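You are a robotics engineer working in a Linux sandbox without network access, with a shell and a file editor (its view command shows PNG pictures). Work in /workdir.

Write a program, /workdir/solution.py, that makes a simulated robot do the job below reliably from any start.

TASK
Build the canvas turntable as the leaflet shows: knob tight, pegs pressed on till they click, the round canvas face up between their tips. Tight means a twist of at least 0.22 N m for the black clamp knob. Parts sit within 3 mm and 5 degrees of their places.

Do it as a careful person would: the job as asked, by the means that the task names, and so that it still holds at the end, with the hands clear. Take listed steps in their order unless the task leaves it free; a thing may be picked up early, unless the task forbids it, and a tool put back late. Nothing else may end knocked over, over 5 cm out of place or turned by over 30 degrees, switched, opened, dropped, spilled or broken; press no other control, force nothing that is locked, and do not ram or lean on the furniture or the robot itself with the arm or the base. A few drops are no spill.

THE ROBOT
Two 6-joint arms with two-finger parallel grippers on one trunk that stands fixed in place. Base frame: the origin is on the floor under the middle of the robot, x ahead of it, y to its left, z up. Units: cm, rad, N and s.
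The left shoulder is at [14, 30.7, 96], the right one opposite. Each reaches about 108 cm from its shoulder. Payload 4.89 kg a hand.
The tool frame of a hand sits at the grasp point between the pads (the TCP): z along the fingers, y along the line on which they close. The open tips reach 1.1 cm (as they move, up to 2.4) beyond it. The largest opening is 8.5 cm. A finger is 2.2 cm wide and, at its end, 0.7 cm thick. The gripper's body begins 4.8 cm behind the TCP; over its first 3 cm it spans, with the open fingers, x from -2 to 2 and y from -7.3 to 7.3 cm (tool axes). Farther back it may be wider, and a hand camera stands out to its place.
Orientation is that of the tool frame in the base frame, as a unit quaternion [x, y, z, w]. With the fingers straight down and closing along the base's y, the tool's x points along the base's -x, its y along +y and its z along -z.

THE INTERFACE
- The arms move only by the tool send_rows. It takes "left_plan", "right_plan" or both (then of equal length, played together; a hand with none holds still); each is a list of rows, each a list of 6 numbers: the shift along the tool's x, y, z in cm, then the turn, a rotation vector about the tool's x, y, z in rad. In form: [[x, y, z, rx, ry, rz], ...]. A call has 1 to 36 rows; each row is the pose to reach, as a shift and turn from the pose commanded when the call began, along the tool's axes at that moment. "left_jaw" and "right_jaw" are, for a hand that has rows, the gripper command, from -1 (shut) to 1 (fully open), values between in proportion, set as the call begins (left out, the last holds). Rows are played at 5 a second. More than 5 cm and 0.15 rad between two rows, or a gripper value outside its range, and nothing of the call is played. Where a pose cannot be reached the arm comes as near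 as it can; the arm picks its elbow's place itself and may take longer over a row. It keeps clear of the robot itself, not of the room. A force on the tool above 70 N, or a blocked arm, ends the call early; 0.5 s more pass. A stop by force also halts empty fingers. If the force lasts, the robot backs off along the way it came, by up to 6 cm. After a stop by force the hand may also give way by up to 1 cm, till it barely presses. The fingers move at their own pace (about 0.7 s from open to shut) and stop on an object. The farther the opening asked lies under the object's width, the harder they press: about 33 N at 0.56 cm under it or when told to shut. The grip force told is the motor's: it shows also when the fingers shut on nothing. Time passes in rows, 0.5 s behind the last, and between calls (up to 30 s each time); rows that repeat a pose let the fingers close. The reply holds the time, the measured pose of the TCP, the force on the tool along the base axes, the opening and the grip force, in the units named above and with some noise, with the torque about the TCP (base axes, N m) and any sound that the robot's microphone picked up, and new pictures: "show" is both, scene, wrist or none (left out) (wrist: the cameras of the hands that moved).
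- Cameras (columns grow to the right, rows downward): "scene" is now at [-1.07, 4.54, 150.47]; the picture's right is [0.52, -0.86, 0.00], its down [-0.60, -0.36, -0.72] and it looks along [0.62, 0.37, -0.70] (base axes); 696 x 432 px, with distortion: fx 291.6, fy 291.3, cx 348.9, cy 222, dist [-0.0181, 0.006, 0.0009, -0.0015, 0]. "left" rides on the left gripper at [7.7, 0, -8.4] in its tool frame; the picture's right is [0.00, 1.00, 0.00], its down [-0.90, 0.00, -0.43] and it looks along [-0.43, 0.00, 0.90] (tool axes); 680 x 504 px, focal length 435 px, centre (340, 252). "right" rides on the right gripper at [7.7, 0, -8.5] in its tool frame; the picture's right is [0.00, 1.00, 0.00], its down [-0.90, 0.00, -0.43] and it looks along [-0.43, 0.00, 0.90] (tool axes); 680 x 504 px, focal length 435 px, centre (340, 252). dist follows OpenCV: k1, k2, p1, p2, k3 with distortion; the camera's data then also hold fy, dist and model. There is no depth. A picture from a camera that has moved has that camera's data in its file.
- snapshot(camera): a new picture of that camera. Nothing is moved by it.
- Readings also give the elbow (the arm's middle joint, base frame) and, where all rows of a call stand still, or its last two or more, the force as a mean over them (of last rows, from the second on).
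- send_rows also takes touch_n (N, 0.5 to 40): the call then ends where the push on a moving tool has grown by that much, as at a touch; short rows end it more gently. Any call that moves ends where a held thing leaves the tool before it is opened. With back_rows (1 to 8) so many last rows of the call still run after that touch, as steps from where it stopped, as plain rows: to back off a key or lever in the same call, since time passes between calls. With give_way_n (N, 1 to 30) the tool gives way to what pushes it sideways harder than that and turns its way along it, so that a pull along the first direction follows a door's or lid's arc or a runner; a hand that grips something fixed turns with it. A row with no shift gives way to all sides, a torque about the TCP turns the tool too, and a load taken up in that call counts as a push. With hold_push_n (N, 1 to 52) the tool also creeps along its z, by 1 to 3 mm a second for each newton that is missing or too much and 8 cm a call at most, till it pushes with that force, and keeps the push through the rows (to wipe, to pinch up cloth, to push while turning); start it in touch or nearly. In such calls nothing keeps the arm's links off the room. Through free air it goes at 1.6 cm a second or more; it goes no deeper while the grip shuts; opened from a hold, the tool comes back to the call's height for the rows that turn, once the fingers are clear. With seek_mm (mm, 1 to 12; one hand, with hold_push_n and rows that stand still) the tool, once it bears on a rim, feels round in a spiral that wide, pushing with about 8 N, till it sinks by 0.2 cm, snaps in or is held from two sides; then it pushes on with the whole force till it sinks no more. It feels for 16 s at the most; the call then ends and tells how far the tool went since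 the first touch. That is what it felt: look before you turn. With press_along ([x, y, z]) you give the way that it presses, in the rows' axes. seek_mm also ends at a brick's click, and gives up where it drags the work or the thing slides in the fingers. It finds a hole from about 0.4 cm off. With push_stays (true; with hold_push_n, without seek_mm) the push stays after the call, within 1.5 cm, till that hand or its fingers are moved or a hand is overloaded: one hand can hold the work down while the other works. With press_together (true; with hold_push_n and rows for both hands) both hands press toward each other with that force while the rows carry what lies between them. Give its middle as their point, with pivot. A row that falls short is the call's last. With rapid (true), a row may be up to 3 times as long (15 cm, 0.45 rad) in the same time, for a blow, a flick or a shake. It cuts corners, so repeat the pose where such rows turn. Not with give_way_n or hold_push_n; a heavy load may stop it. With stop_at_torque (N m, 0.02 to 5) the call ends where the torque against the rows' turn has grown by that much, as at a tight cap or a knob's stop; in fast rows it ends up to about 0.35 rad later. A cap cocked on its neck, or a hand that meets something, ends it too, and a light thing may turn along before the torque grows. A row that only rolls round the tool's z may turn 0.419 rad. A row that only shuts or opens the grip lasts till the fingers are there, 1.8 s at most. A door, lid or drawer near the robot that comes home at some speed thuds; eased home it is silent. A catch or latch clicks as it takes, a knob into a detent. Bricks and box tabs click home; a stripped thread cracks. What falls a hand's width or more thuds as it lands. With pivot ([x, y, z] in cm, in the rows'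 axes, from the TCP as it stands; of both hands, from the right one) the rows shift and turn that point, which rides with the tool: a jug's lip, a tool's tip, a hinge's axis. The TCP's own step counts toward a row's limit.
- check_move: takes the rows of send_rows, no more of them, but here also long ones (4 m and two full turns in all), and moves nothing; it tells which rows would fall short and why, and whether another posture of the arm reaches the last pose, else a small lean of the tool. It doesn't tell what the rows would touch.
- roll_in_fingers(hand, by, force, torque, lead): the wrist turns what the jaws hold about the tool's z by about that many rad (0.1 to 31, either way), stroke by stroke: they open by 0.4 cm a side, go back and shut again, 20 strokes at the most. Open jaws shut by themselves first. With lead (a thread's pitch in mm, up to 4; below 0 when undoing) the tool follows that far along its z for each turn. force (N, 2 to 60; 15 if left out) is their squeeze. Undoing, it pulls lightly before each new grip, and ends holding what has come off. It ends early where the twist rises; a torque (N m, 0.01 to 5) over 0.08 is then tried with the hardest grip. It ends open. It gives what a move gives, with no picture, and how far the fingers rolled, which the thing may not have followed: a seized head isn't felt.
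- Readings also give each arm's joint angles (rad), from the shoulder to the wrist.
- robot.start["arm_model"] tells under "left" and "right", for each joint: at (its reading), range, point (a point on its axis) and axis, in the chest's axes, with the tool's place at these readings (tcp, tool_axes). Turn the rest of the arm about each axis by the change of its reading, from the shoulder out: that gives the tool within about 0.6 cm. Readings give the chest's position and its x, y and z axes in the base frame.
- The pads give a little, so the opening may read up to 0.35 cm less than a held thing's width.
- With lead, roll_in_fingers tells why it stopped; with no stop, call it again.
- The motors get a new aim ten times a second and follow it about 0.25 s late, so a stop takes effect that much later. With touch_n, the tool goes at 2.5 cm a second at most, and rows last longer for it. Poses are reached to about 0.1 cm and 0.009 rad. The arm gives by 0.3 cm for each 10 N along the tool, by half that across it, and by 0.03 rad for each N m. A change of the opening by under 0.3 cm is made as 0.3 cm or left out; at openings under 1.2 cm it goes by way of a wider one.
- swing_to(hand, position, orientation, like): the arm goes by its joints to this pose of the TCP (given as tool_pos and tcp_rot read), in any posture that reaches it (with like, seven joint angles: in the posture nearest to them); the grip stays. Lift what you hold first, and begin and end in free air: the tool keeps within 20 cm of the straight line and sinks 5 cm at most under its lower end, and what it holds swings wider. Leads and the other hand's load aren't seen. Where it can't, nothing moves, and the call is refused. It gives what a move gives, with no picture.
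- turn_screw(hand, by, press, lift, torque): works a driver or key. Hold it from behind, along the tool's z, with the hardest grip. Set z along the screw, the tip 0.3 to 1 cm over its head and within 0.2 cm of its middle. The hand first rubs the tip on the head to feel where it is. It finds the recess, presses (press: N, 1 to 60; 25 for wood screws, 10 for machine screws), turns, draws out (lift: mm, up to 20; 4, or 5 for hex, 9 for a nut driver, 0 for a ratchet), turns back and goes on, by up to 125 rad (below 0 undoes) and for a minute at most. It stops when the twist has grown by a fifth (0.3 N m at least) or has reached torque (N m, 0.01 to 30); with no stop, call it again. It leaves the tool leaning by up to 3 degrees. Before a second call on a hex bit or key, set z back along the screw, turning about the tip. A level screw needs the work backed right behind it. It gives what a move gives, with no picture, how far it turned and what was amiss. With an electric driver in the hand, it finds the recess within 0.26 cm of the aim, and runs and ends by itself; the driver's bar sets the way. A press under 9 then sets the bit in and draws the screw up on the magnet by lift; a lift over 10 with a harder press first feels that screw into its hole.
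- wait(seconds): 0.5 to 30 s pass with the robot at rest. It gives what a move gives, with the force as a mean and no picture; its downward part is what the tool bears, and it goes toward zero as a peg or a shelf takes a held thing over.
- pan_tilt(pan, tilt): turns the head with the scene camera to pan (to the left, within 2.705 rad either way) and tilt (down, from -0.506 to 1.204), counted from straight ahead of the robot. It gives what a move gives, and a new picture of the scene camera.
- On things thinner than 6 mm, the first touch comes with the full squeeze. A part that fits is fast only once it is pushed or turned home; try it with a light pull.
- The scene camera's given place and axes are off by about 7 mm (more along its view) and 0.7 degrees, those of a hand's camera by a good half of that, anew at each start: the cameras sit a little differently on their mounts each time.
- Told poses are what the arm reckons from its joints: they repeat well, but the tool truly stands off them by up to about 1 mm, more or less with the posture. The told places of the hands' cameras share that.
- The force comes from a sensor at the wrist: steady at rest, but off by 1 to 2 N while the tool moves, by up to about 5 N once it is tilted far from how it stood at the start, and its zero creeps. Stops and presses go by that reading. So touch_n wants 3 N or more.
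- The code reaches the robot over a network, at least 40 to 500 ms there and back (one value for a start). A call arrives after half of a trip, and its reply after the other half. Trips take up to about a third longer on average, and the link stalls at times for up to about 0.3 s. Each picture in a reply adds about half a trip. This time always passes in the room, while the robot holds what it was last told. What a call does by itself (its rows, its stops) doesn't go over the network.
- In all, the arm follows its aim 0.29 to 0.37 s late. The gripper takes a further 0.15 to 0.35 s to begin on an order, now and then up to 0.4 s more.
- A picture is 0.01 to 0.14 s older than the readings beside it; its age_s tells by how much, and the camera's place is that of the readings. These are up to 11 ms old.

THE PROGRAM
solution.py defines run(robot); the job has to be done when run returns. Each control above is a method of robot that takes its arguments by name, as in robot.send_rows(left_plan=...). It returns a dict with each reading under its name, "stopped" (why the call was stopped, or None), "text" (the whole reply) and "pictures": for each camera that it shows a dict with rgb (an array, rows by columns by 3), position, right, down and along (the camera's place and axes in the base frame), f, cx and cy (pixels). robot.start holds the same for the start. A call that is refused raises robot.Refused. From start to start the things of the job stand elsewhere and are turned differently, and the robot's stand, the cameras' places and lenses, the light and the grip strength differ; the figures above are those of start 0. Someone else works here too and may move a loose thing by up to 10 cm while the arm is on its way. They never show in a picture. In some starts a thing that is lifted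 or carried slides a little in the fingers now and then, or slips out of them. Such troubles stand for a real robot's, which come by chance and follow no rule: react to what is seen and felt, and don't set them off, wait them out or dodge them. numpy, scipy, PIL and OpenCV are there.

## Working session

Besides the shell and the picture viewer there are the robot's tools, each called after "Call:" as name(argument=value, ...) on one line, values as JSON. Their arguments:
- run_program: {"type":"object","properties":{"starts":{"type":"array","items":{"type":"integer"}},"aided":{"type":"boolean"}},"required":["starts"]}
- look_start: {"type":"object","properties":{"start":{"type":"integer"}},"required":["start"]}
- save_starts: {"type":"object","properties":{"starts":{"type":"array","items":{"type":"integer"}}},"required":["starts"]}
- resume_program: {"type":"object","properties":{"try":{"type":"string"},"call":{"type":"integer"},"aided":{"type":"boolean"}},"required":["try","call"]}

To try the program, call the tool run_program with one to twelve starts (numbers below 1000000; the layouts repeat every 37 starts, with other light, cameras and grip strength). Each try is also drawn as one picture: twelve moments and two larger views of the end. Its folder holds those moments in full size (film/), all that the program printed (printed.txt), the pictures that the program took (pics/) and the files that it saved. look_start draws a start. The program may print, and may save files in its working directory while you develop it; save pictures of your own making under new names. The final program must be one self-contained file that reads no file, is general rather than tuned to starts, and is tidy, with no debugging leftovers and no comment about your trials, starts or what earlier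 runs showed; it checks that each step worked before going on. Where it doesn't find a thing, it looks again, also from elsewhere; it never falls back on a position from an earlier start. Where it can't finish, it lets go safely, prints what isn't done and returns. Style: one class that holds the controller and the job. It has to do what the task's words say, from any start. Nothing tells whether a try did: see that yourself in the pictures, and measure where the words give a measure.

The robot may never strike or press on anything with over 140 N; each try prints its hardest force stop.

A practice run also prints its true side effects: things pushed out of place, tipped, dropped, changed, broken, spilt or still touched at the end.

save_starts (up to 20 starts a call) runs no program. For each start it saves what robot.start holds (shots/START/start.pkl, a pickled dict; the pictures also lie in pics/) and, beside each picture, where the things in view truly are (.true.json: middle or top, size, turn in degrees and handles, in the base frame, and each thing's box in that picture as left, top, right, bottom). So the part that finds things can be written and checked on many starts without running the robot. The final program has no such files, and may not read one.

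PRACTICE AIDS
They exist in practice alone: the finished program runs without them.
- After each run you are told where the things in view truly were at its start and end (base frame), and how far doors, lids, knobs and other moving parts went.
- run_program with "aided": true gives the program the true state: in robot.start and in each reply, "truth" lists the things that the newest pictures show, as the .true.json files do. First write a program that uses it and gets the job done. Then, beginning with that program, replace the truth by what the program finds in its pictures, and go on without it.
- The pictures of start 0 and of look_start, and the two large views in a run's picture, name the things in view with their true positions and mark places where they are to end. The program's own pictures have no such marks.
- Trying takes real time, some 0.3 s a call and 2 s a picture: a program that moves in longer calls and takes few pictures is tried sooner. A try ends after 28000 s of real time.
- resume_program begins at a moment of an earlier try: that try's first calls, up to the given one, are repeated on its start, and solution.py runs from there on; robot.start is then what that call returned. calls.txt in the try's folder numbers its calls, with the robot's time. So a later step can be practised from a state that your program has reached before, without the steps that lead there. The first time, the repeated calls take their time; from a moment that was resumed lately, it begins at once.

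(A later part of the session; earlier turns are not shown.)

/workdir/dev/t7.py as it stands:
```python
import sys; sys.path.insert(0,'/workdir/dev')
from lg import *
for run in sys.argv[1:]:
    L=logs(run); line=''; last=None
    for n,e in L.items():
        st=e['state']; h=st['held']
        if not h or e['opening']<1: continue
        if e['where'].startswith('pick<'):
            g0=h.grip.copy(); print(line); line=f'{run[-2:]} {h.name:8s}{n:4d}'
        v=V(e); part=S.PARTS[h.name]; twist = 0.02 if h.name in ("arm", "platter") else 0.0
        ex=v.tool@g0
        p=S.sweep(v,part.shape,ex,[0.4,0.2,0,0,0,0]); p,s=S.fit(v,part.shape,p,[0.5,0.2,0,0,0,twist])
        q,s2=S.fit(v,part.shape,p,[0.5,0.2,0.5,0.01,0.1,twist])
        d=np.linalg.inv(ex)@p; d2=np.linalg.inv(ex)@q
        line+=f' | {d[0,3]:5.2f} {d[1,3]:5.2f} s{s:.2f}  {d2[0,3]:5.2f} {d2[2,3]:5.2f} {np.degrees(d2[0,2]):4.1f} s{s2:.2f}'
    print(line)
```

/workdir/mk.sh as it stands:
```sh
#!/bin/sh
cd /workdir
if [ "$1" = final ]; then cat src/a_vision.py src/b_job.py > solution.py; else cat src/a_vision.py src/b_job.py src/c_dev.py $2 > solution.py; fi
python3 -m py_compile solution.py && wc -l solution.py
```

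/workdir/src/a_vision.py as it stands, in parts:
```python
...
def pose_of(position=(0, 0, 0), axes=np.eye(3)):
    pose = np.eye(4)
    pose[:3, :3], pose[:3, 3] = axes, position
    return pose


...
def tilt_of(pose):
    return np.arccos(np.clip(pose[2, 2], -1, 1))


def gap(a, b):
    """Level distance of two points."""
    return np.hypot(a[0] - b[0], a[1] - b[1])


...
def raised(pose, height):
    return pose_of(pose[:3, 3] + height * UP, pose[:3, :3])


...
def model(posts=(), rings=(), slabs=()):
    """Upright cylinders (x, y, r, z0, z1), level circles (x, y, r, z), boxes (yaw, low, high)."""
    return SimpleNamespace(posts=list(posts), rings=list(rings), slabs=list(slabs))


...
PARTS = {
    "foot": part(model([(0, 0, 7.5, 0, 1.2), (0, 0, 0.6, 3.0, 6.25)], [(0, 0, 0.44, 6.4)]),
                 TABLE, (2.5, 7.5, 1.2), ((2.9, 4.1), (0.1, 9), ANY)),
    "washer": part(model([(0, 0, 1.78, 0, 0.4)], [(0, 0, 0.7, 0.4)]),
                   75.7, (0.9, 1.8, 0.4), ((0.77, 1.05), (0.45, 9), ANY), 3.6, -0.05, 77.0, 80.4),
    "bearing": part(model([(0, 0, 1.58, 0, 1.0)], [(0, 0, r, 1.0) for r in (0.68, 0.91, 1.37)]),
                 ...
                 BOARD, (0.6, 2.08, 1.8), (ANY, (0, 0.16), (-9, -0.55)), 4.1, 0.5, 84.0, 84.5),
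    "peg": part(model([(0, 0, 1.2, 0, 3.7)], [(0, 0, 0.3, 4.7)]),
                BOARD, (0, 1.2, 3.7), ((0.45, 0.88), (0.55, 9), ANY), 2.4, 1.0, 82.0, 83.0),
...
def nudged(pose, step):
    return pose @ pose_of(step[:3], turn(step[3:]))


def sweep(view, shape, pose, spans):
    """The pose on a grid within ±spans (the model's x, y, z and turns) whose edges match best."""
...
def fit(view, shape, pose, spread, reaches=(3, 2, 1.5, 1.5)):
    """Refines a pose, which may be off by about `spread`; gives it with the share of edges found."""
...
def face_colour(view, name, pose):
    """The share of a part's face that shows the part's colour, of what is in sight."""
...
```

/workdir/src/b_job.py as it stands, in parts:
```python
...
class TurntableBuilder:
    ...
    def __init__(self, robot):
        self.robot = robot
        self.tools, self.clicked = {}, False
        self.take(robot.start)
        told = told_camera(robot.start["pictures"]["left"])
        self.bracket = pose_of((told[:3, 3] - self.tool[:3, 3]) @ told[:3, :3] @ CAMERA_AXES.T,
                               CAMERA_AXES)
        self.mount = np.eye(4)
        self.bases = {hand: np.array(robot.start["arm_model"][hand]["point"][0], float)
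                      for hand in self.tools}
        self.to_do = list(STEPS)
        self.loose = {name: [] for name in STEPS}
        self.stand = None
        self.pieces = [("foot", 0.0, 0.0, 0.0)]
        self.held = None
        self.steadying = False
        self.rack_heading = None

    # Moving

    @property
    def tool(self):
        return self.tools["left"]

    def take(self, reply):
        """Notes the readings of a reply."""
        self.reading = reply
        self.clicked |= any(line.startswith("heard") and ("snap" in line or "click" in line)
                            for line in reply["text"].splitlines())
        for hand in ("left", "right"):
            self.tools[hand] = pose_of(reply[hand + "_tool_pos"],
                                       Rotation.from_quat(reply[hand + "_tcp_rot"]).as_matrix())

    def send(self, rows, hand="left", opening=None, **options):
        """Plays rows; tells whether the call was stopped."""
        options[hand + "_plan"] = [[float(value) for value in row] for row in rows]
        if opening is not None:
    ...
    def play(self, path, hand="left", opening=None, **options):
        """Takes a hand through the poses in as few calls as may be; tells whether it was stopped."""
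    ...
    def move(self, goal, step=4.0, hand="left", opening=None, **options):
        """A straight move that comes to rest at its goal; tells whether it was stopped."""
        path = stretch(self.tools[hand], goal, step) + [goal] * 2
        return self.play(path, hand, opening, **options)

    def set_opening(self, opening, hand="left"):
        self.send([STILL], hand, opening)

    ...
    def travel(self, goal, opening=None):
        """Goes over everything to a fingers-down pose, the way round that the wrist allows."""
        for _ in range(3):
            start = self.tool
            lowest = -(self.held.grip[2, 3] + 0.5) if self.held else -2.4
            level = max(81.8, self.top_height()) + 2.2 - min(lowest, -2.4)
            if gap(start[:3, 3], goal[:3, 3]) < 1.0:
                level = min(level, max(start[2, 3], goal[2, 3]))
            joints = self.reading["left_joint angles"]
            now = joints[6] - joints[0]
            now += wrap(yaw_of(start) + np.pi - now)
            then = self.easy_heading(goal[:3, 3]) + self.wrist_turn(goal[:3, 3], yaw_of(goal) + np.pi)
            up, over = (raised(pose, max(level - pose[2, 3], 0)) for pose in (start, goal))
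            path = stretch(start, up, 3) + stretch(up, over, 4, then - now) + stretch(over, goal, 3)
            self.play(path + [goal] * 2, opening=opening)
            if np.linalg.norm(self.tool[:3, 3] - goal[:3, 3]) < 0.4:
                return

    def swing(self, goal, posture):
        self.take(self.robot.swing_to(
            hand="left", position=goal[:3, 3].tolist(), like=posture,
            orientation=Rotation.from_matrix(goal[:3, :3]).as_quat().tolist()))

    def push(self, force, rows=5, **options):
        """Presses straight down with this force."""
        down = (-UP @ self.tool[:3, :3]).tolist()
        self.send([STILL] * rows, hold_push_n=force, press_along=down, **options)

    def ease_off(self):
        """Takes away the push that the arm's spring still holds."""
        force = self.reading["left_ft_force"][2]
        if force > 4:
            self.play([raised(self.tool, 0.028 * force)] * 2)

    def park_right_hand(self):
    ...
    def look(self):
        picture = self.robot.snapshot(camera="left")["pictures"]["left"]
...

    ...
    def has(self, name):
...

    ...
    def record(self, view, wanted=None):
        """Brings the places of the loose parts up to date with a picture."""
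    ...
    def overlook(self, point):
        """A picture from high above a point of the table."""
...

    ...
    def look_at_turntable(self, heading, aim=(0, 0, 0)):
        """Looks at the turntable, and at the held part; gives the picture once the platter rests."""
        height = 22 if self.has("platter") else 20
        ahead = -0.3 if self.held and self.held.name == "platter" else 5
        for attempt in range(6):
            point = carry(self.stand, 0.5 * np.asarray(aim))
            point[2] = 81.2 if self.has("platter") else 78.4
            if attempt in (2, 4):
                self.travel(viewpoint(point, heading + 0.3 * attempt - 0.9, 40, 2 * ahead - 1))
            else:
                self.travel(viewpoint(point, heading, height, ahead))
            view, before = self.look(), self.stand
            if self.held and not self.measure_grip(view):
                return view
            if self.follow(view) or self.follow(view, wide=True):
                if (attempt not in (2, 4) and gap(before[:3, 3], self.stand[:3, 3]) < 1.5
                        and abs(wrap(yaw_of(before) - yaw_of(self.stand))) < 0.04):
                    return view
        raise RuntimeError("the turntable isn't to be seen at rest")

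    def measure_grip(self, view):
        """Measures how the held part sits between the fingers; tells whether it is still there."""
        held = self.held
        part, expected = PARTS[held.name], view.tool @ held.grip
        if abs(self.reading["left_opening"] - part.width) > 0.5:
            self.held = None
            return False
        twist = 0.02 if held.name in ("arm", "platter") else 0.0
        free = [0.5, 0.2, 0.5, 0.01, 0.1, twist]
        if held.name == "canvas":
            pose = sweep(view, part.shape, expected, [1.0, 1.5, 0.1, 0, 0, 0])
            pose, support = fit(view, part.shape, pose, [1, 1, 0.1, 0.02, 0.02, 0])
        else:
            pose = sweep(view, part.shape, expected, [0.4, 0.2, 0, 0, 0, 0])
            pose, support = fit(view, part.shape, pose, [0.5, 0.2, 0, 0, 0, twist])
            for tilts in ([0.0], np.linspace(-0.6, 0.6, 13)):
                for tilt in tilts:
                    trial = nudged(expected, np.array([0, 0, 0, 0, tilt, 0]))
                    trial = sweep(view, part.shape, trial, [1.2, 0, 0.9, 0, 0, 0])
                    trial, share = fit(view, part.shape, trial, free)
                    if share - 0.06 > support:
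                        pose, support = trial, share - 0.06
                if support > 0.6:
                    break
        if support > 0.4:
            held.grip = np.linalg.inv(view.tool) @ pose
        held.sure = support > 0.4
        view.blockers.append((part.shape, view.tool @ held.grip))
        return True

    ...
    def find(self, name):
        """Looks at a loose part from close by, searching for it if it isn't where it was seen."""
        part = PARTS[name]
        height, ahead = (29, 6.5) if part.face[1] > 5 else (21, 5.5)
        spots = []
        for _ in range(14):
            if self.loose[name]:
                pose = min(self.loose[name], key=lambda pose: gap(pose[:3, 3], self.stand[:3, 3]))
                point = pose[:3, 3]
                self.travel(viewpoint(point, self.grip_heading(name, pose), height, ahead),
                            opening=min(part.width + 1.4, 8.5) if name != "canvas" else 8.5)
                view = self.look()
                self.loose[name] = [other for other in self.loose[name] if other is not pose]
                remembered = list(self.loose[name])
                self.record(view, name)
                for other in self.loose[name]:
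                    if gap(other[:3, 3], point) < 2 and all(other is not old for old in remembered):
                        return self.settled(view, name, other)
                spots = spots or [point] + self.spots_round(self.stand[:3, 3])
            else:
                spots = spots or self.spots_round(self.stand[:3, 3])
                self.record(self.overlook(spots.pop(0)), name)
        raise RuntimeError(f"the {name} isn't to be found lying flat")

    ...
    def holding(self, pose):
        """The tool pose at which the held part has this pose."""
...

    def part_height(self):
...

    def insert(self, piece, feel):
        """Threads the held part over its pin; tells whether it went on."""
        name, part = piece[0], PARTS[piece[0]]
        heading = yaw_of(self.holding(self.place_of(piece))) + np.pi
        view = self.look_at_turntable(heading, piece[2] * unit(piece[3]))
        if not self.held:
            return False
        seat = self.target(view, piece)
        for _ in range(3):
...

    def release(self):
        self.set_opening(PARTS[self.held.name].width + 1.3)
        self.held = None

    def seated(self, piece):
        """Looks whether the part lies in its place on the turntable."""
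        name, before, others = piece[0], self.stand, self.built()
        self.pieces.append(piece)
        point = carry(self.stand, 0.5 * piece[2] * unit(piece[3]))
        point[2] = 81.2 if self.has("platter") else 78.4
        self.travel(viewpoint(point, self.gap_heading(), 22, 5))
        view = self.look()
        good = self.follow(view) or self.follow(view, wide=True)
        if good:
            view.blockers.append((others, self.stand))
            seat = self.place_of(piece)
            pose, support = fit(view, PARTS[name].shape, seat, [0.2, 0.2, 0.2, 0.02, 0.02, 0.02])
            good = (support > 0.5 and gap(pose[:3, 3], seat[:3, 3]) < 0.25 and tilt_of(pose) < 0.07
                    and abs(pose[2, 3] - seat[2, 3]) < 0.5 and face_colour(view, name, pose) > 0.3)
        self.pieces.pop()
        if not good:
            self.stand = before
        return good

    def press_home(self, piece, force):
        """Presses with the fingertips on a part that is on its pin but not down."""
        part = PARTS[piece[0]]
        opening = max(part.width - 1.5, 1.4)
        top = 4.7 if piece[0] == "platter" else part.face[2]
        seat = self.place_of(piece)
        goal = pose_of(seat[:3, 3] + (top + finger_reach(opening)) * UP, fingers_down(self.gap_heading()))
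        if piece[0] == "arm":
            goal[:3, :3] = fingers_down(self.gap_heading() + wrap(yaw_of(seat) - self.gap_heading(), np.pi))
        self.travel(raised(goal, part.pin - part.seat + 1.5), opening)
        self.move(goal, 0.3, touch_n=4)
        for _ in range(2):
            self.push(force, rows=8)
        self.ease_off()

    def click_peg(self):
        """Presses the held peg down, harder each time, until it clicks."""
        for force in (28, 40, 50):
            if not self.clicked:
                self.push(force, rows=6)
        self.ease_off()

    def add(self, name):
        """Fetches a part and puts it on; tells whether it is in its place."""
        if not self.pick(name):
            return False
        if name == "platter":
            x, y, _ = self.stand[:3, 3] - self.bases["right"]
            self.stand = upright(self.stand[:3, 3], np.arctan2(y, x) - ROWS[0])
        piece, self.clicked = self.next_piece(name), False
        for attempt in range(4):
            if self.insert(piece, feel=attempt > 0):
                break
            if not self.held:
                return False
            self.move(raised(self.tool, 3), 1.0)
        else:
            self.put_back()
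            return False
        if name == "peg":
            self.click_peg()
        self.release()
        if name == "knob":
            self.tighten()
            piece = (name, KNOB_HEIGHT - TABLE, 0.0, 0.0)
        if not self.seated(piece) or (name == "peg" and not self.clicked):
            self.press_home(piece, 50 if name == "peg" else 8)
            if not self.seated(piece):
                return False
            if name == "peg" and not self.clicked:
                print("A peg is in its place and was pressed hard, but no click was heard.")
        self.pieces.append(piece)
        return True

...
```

View /workdir/v.png

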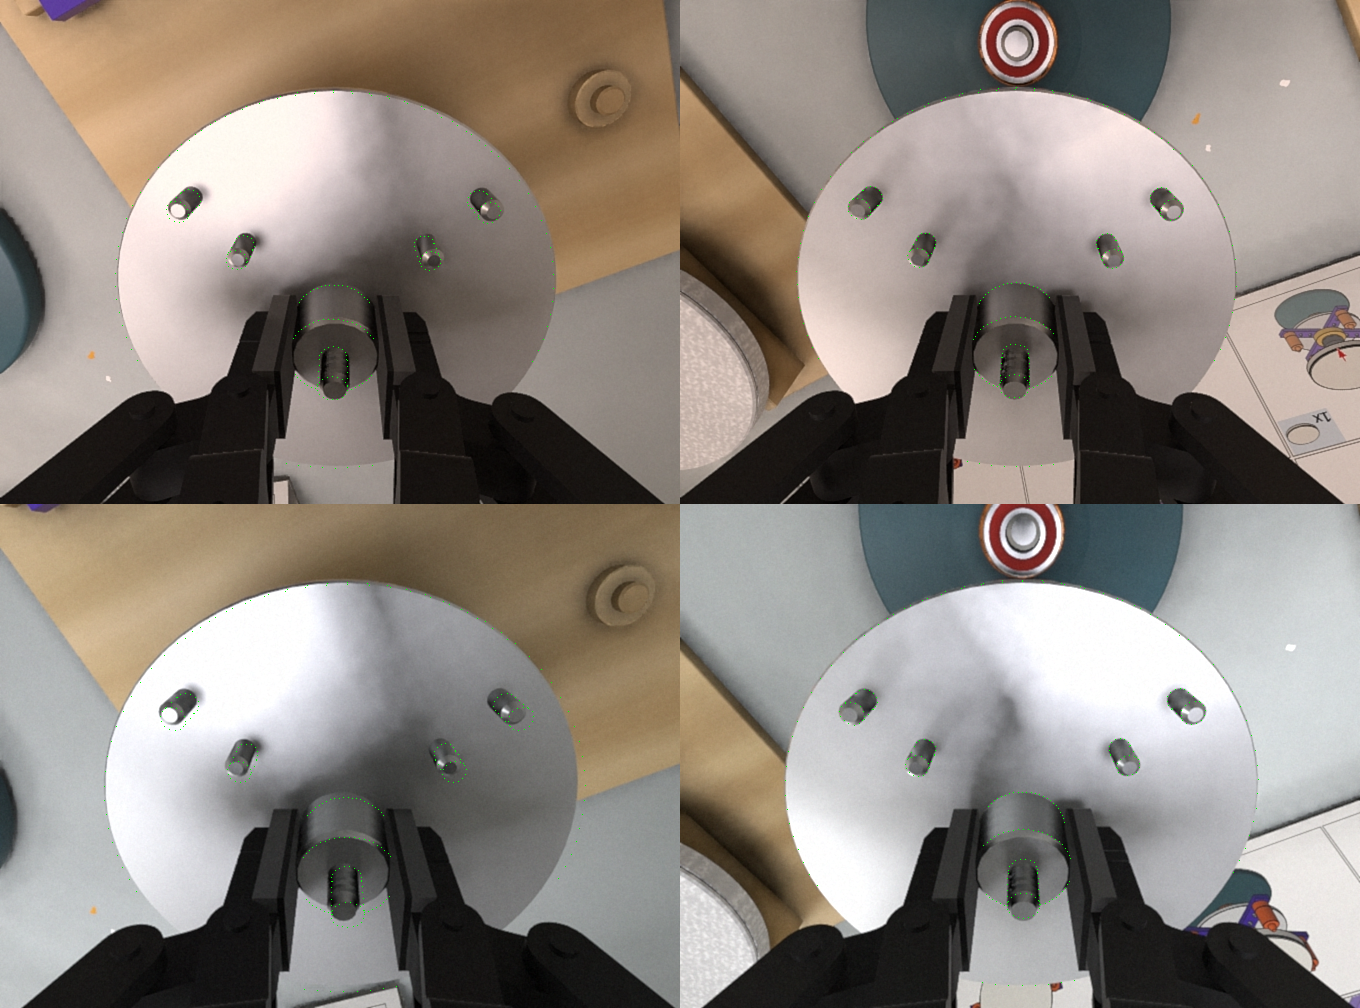

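```bash
cd /workdir && python3 - <<'EOF'
import re
p='src/b_job.py'; s=open(p).read()
def rep(a,b):
    global s
    assert s.count(a)==1,(s.count(a),a); s=s.replace(a,b)

rep('''                                       Rotation.from_quat(reply[hand + "_tcp_rot"]).as_matrix())

''','''                                       Rotation.from_quat(reply[hand + "_tcp_rot"]).as_matrix())
        if self.held and reply["left_opening"] < PARTS[self.held.name].width - 0.6:
            self.lost, self.held = self.tool @ self.held.grip, None

''')
rep('''        self.tools, self.clicked = {}, False
''','''        self.tools, self.clicked = {}, False
        self.held = self.lost = None
''')
rep('''        self.held = None
        self.steadying''','''        self.steadying''')
rep('''        for _ in range(3):
            start = self.tool
''','''        held = self.held
        for _ in range(3):
            start = self.tool
''')
rep('''            if np.linalg.norm(self.tool[:3, 3] - goal[:3, 3]) < 0.4:
''','''            if np.linalg.norm(self.tool[:3, 3] - goal[:3, 3]) < 0.8 or self.held is not held:
''')
rep('''        force = self.reading["left_ft_force"][2]
        if force > 4:
            self.play([raised(self.tool, 0.028 * force)] * 2)
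''','''        for _ in range(4):
            force = self.reading["left_ft_force"][2] - self.idle_force
            if force < 2.5:
                break
            self.play([raised(self.tool, 0.032 * force)] * 3)
''')
rep('''        self.rack_heading = None

''','''        self.rack_heading = None
        self.idle_force = 0.0

''')
rep('''            view, before = self.look(), self.stand
            if self.held and not self.measure_grip(view):
                return view
''','''            if held and not self.held:
                return None
            view, before = self.look(), self.stand
            if held:
                self.measure_grip(view)
''')
rep('''        height = 22 if self.has("platter") else 20
''','''        held, height = self.held, 22 if self.has("platter") else 20
''')
a=s.index('        held = self.held\n        part, expected'); b=s.index('        if support > 0.4:\n            held.grip')
s=s[:a]+'''        held = self.held
        if not held:
            return False
        part, expected = PARTS[held.name], view.tool @ held.grip
        twist = 0.02 if held.name in ("arm", "platter") else 0.0
        free = [0.5, 0.2, 0.5, 0.01, 0.1, twist]
        if held.name == "canvas":
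            pose = sweep(view, part.shape, expected, [1.0, 1.5, 0.1, 0, 0, 0])
            pose, support = fit(view, part.shape, pose, [1, 1, 0.1, 0.02, 0.02, 0])
        else:
            pose = sweep(view, part.shape, expected, [0.4, 0.2, 0, 0, 0, 0])
            pose, _ = fit(view, part.shape, pose, [0.5, 0.2, 0, 0, 0, twist])
            slid, support = fit(view, part.shape, pose, free)
            change = np.linalg.inv(pose) @ slid
            if abs(change[2, 3]) > 0.14 or tilt_of(change) > 0.045:
                pose = slid
            for tilts in ([0.0], np.linspace(-0.6, 0.6, 13)):
                for tilt in tilts if support < 0.6 else ():
                    trial = nudged(expected, np.array([0, 0, 0, 0, tilt, 0]))
                    trial = sweep(view, part.shape, trial, [1.2, 0, 0.9, 0, 0, 0])
                    trial, share = fit(view, part.shape, trial, free)
                    if share > support + 0.03:
                        pose, support = trial, share
'''+s[b:]
rep('''        spots = []
        for _ in range(14):
''','''        spots = []
        if self.lost is not None:
            self.record(self.overlook(self.lost[:3, 3]), name)
            self.lost = None
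        for _ in range(14):
''')
a=s.index('        for _ in range(3):\n            self.move(self.holding(raised(seat, part.pin + 0.5'); b=s.index('    def release(self):')
s=s[:a]+'''        for _ in range(3):
            blocked = self.move(self.holding(raised(seat, part.pin + 0.5 - part.seat)), 2.5, touch_n=8)
            if blocked or not self.measure_grip(self.look()):
                return False
            now = self.tool @ self.held.grip
            if gap(now[:3, 3], seat[:3, 3]) < 0.25 and tilt_of(now) < 0.03:
                break
        self.idle_force = self.reading["left_ft_force"][2]
        above = pose_of(self.tool[:3, 3] + np.r_[seat[:2, 3] - now[:2, 3], part.pin - now[2, 3]],
                        self.tool[:3, :3])
        depths = np.r_[np.arange(-0.35, 0.6, 0.08), np.arange(0.7, part.pin - part.seat + 0.5, 0.25)]
        self.play([raised(above, -depth) for depth in depths], touch_n=4)
        enough = {"washer": 79.5, "peg": part.seat + 0.3}.get(name, part.seat + 0.15)
        for force, seek in ((5, None), (10, None), (10, 2), (10, 4))[name in ("peg", "arm"):]:
            if not self.held or self.part_height() < enough:
                break
            self.push(force, **{"seek_mm": seek} if seek else {})
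        self.ease_off()
        return bool(self.held) and self.part_height() < enough + 0.15

'''+s[b:]
rep('''    def insert(self, piece, feel):''','''    def insert(self, piece):''')
rep('''            if self.insert(piece, feel=attempt > 0):''','''            if self.insert(piece):''')
rep('''        for attempt in range(4):
            if self.insert''','''        for _ in range(4):
            if self.insert''')
rep('''        self.set_opening(PARTS[self.held.name].width + 1.3)
        self.held = None
''','''        width, self.held = PARTS[self.held.name].width, None
        self.set_opening(width + 1.3)
''')
rep('''            pose, support = fit(view, PARTS[name].shape, seat, [0.2, 0.2, 0.2, 0.02, 0.02, 0.02])
            good = (support > 0.5 and gap(pose[:3, 3], seat[:3, 3]) < 0.25 and tilt_of(pose) < 0.07
                    and abs(pose[2, 3] - seat[2, 3]) < 0.5 and face_colour(view, name, pose) > 0.3)
''','''            lean = 0.1 if name == "peg" else 0.0
            pose = sweep(view, PARTS[name].shape, seat, [0.1, 0.1, 0, lean, lean, 0])
            pose, support = fit(view, PARTS[name].shape, pose, [0.2, 0.2, 0.2, 0.03, 0.03, 0.02])
            good = (support > 0.45 and gap(pose[:3, 3], seat[:3, 3]) < 0.3 and tilt_of(pose) < 0.07 + lean
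                    and abs(pose[2, 3] - seat[2, 3]) < 0.5 and face_colour(view, name, pose) > 0.3)
''')
rep('''        if not self.seated(piece) or (name == "peg" and not self.clicked):
            self.press_home(piece, 50 if name == "peg" else 8)
            if not self.seated(piece):
                return False
            if name == "peg" and not self.clicked:
                print("A peg is in its place and was pressed hard, but no click was heard.")
''','''        if not self.seated(piece):
            raise RuntimeError(f"the {name} doesn't sit in its place")
        if name == "peg" and not self.clicked:
            print("A peg is in its place and was pressed hard, but no click was heard.")
''')
a=s.index('    def press_home'); b=s.index('    def click_peg'); s=s[:a]+s[b:]
open(p,'w').write(s)

p='src/a_vision.py'; s=open(p).read()
rep('''model([(0, 0, 1.2, 0, 3.7)], [(0, 0, 0.3, 4.7)])''','''model([(0, 0, 1.2, 0, 3.7)], [(0, 0, 0.3, 4.7), (0, 0, 0.52, 3.7)])''')
open(p,'w').write(s)
EOF
git init -q . 2>/dev/null; git add -A src dev/*.py mk.sh >/dev/null 2>&1; git -c user.name=x -c user.email=x@x commit -qm r14; ./mk.sh dev; python3 dev/t7.py 013_start38 | grep peg | cut -c1-150; sed -n '/def pick_canvas/,/def add_canvas/p' src/b_job.py | tail -8
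```

```text
1269 solution.py
38 peg      229 |  0.01  0.07 s0.64   0.01  0.01 -0.5 s0.65 |  0.01  0.08 s0.63   0.06 -0.06 -0.0 s0.67 | -0.00  0.08 s0.67  -0.01 -0.01  0.4 s0.68
38 peg      250 | -0.03  0.07 s0.60  -0.01  0.01 -0.7 s0.64 | -0.02  0.07 s0.59   0.04 -0.09 -0.1 s0.69 | -0.05  0.07 s0.64  -0.04 -0.04  0.6 s0.68
38 peg      270 | -0.01  0.06 s0.62   0.01 -0.00 -0.7 s0.65 | -0.01  0.05 s0.57   0.07 -0.08 -0.3 s0.66 | -0.03  0.07 s0.64  -0.01 -0.03  0.3 s0.65
38 peg      290 |  0.01  0.06 s0.62   0.04 -0.01 -0.4 s0.65 |  0.02  0.07 s0.58   0.08 -0.08 -0.2 s0.65 |  0.01  0.05 s0.58   0.03 -0.05  0.3 s0.60
        level = self.sideways(heading)
        self.move(pose_of(bite + 3.5 * UP - 0.75 * level[:, 2], level), 0.4)
        grip = np.linalg.inv(self.tool) @ upright(self.tool[:3, 3] + 6.85 * ahead - 0.8 * UP, heading)
        self.held = SimpleNamespace(name="canvas", grip=grip, source=upright(pose[:3, 3], heading),
                                    sure=False)
        return self.measure_grip(self.look())

    def add_canvas(self):bash: git: command not found
```

```bash
cd /workdir && sed -i 's/\[(0, 0, 0.3, 4.7), (0, 0, 0.52, 3.7)\]/[(0, 0, 0.3, 4.7)]/' src/a_vision.py && mkdir -p bak && cp -r src bak/src14 && ./mk.sh dev
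```

```text
1269 solution.py
```

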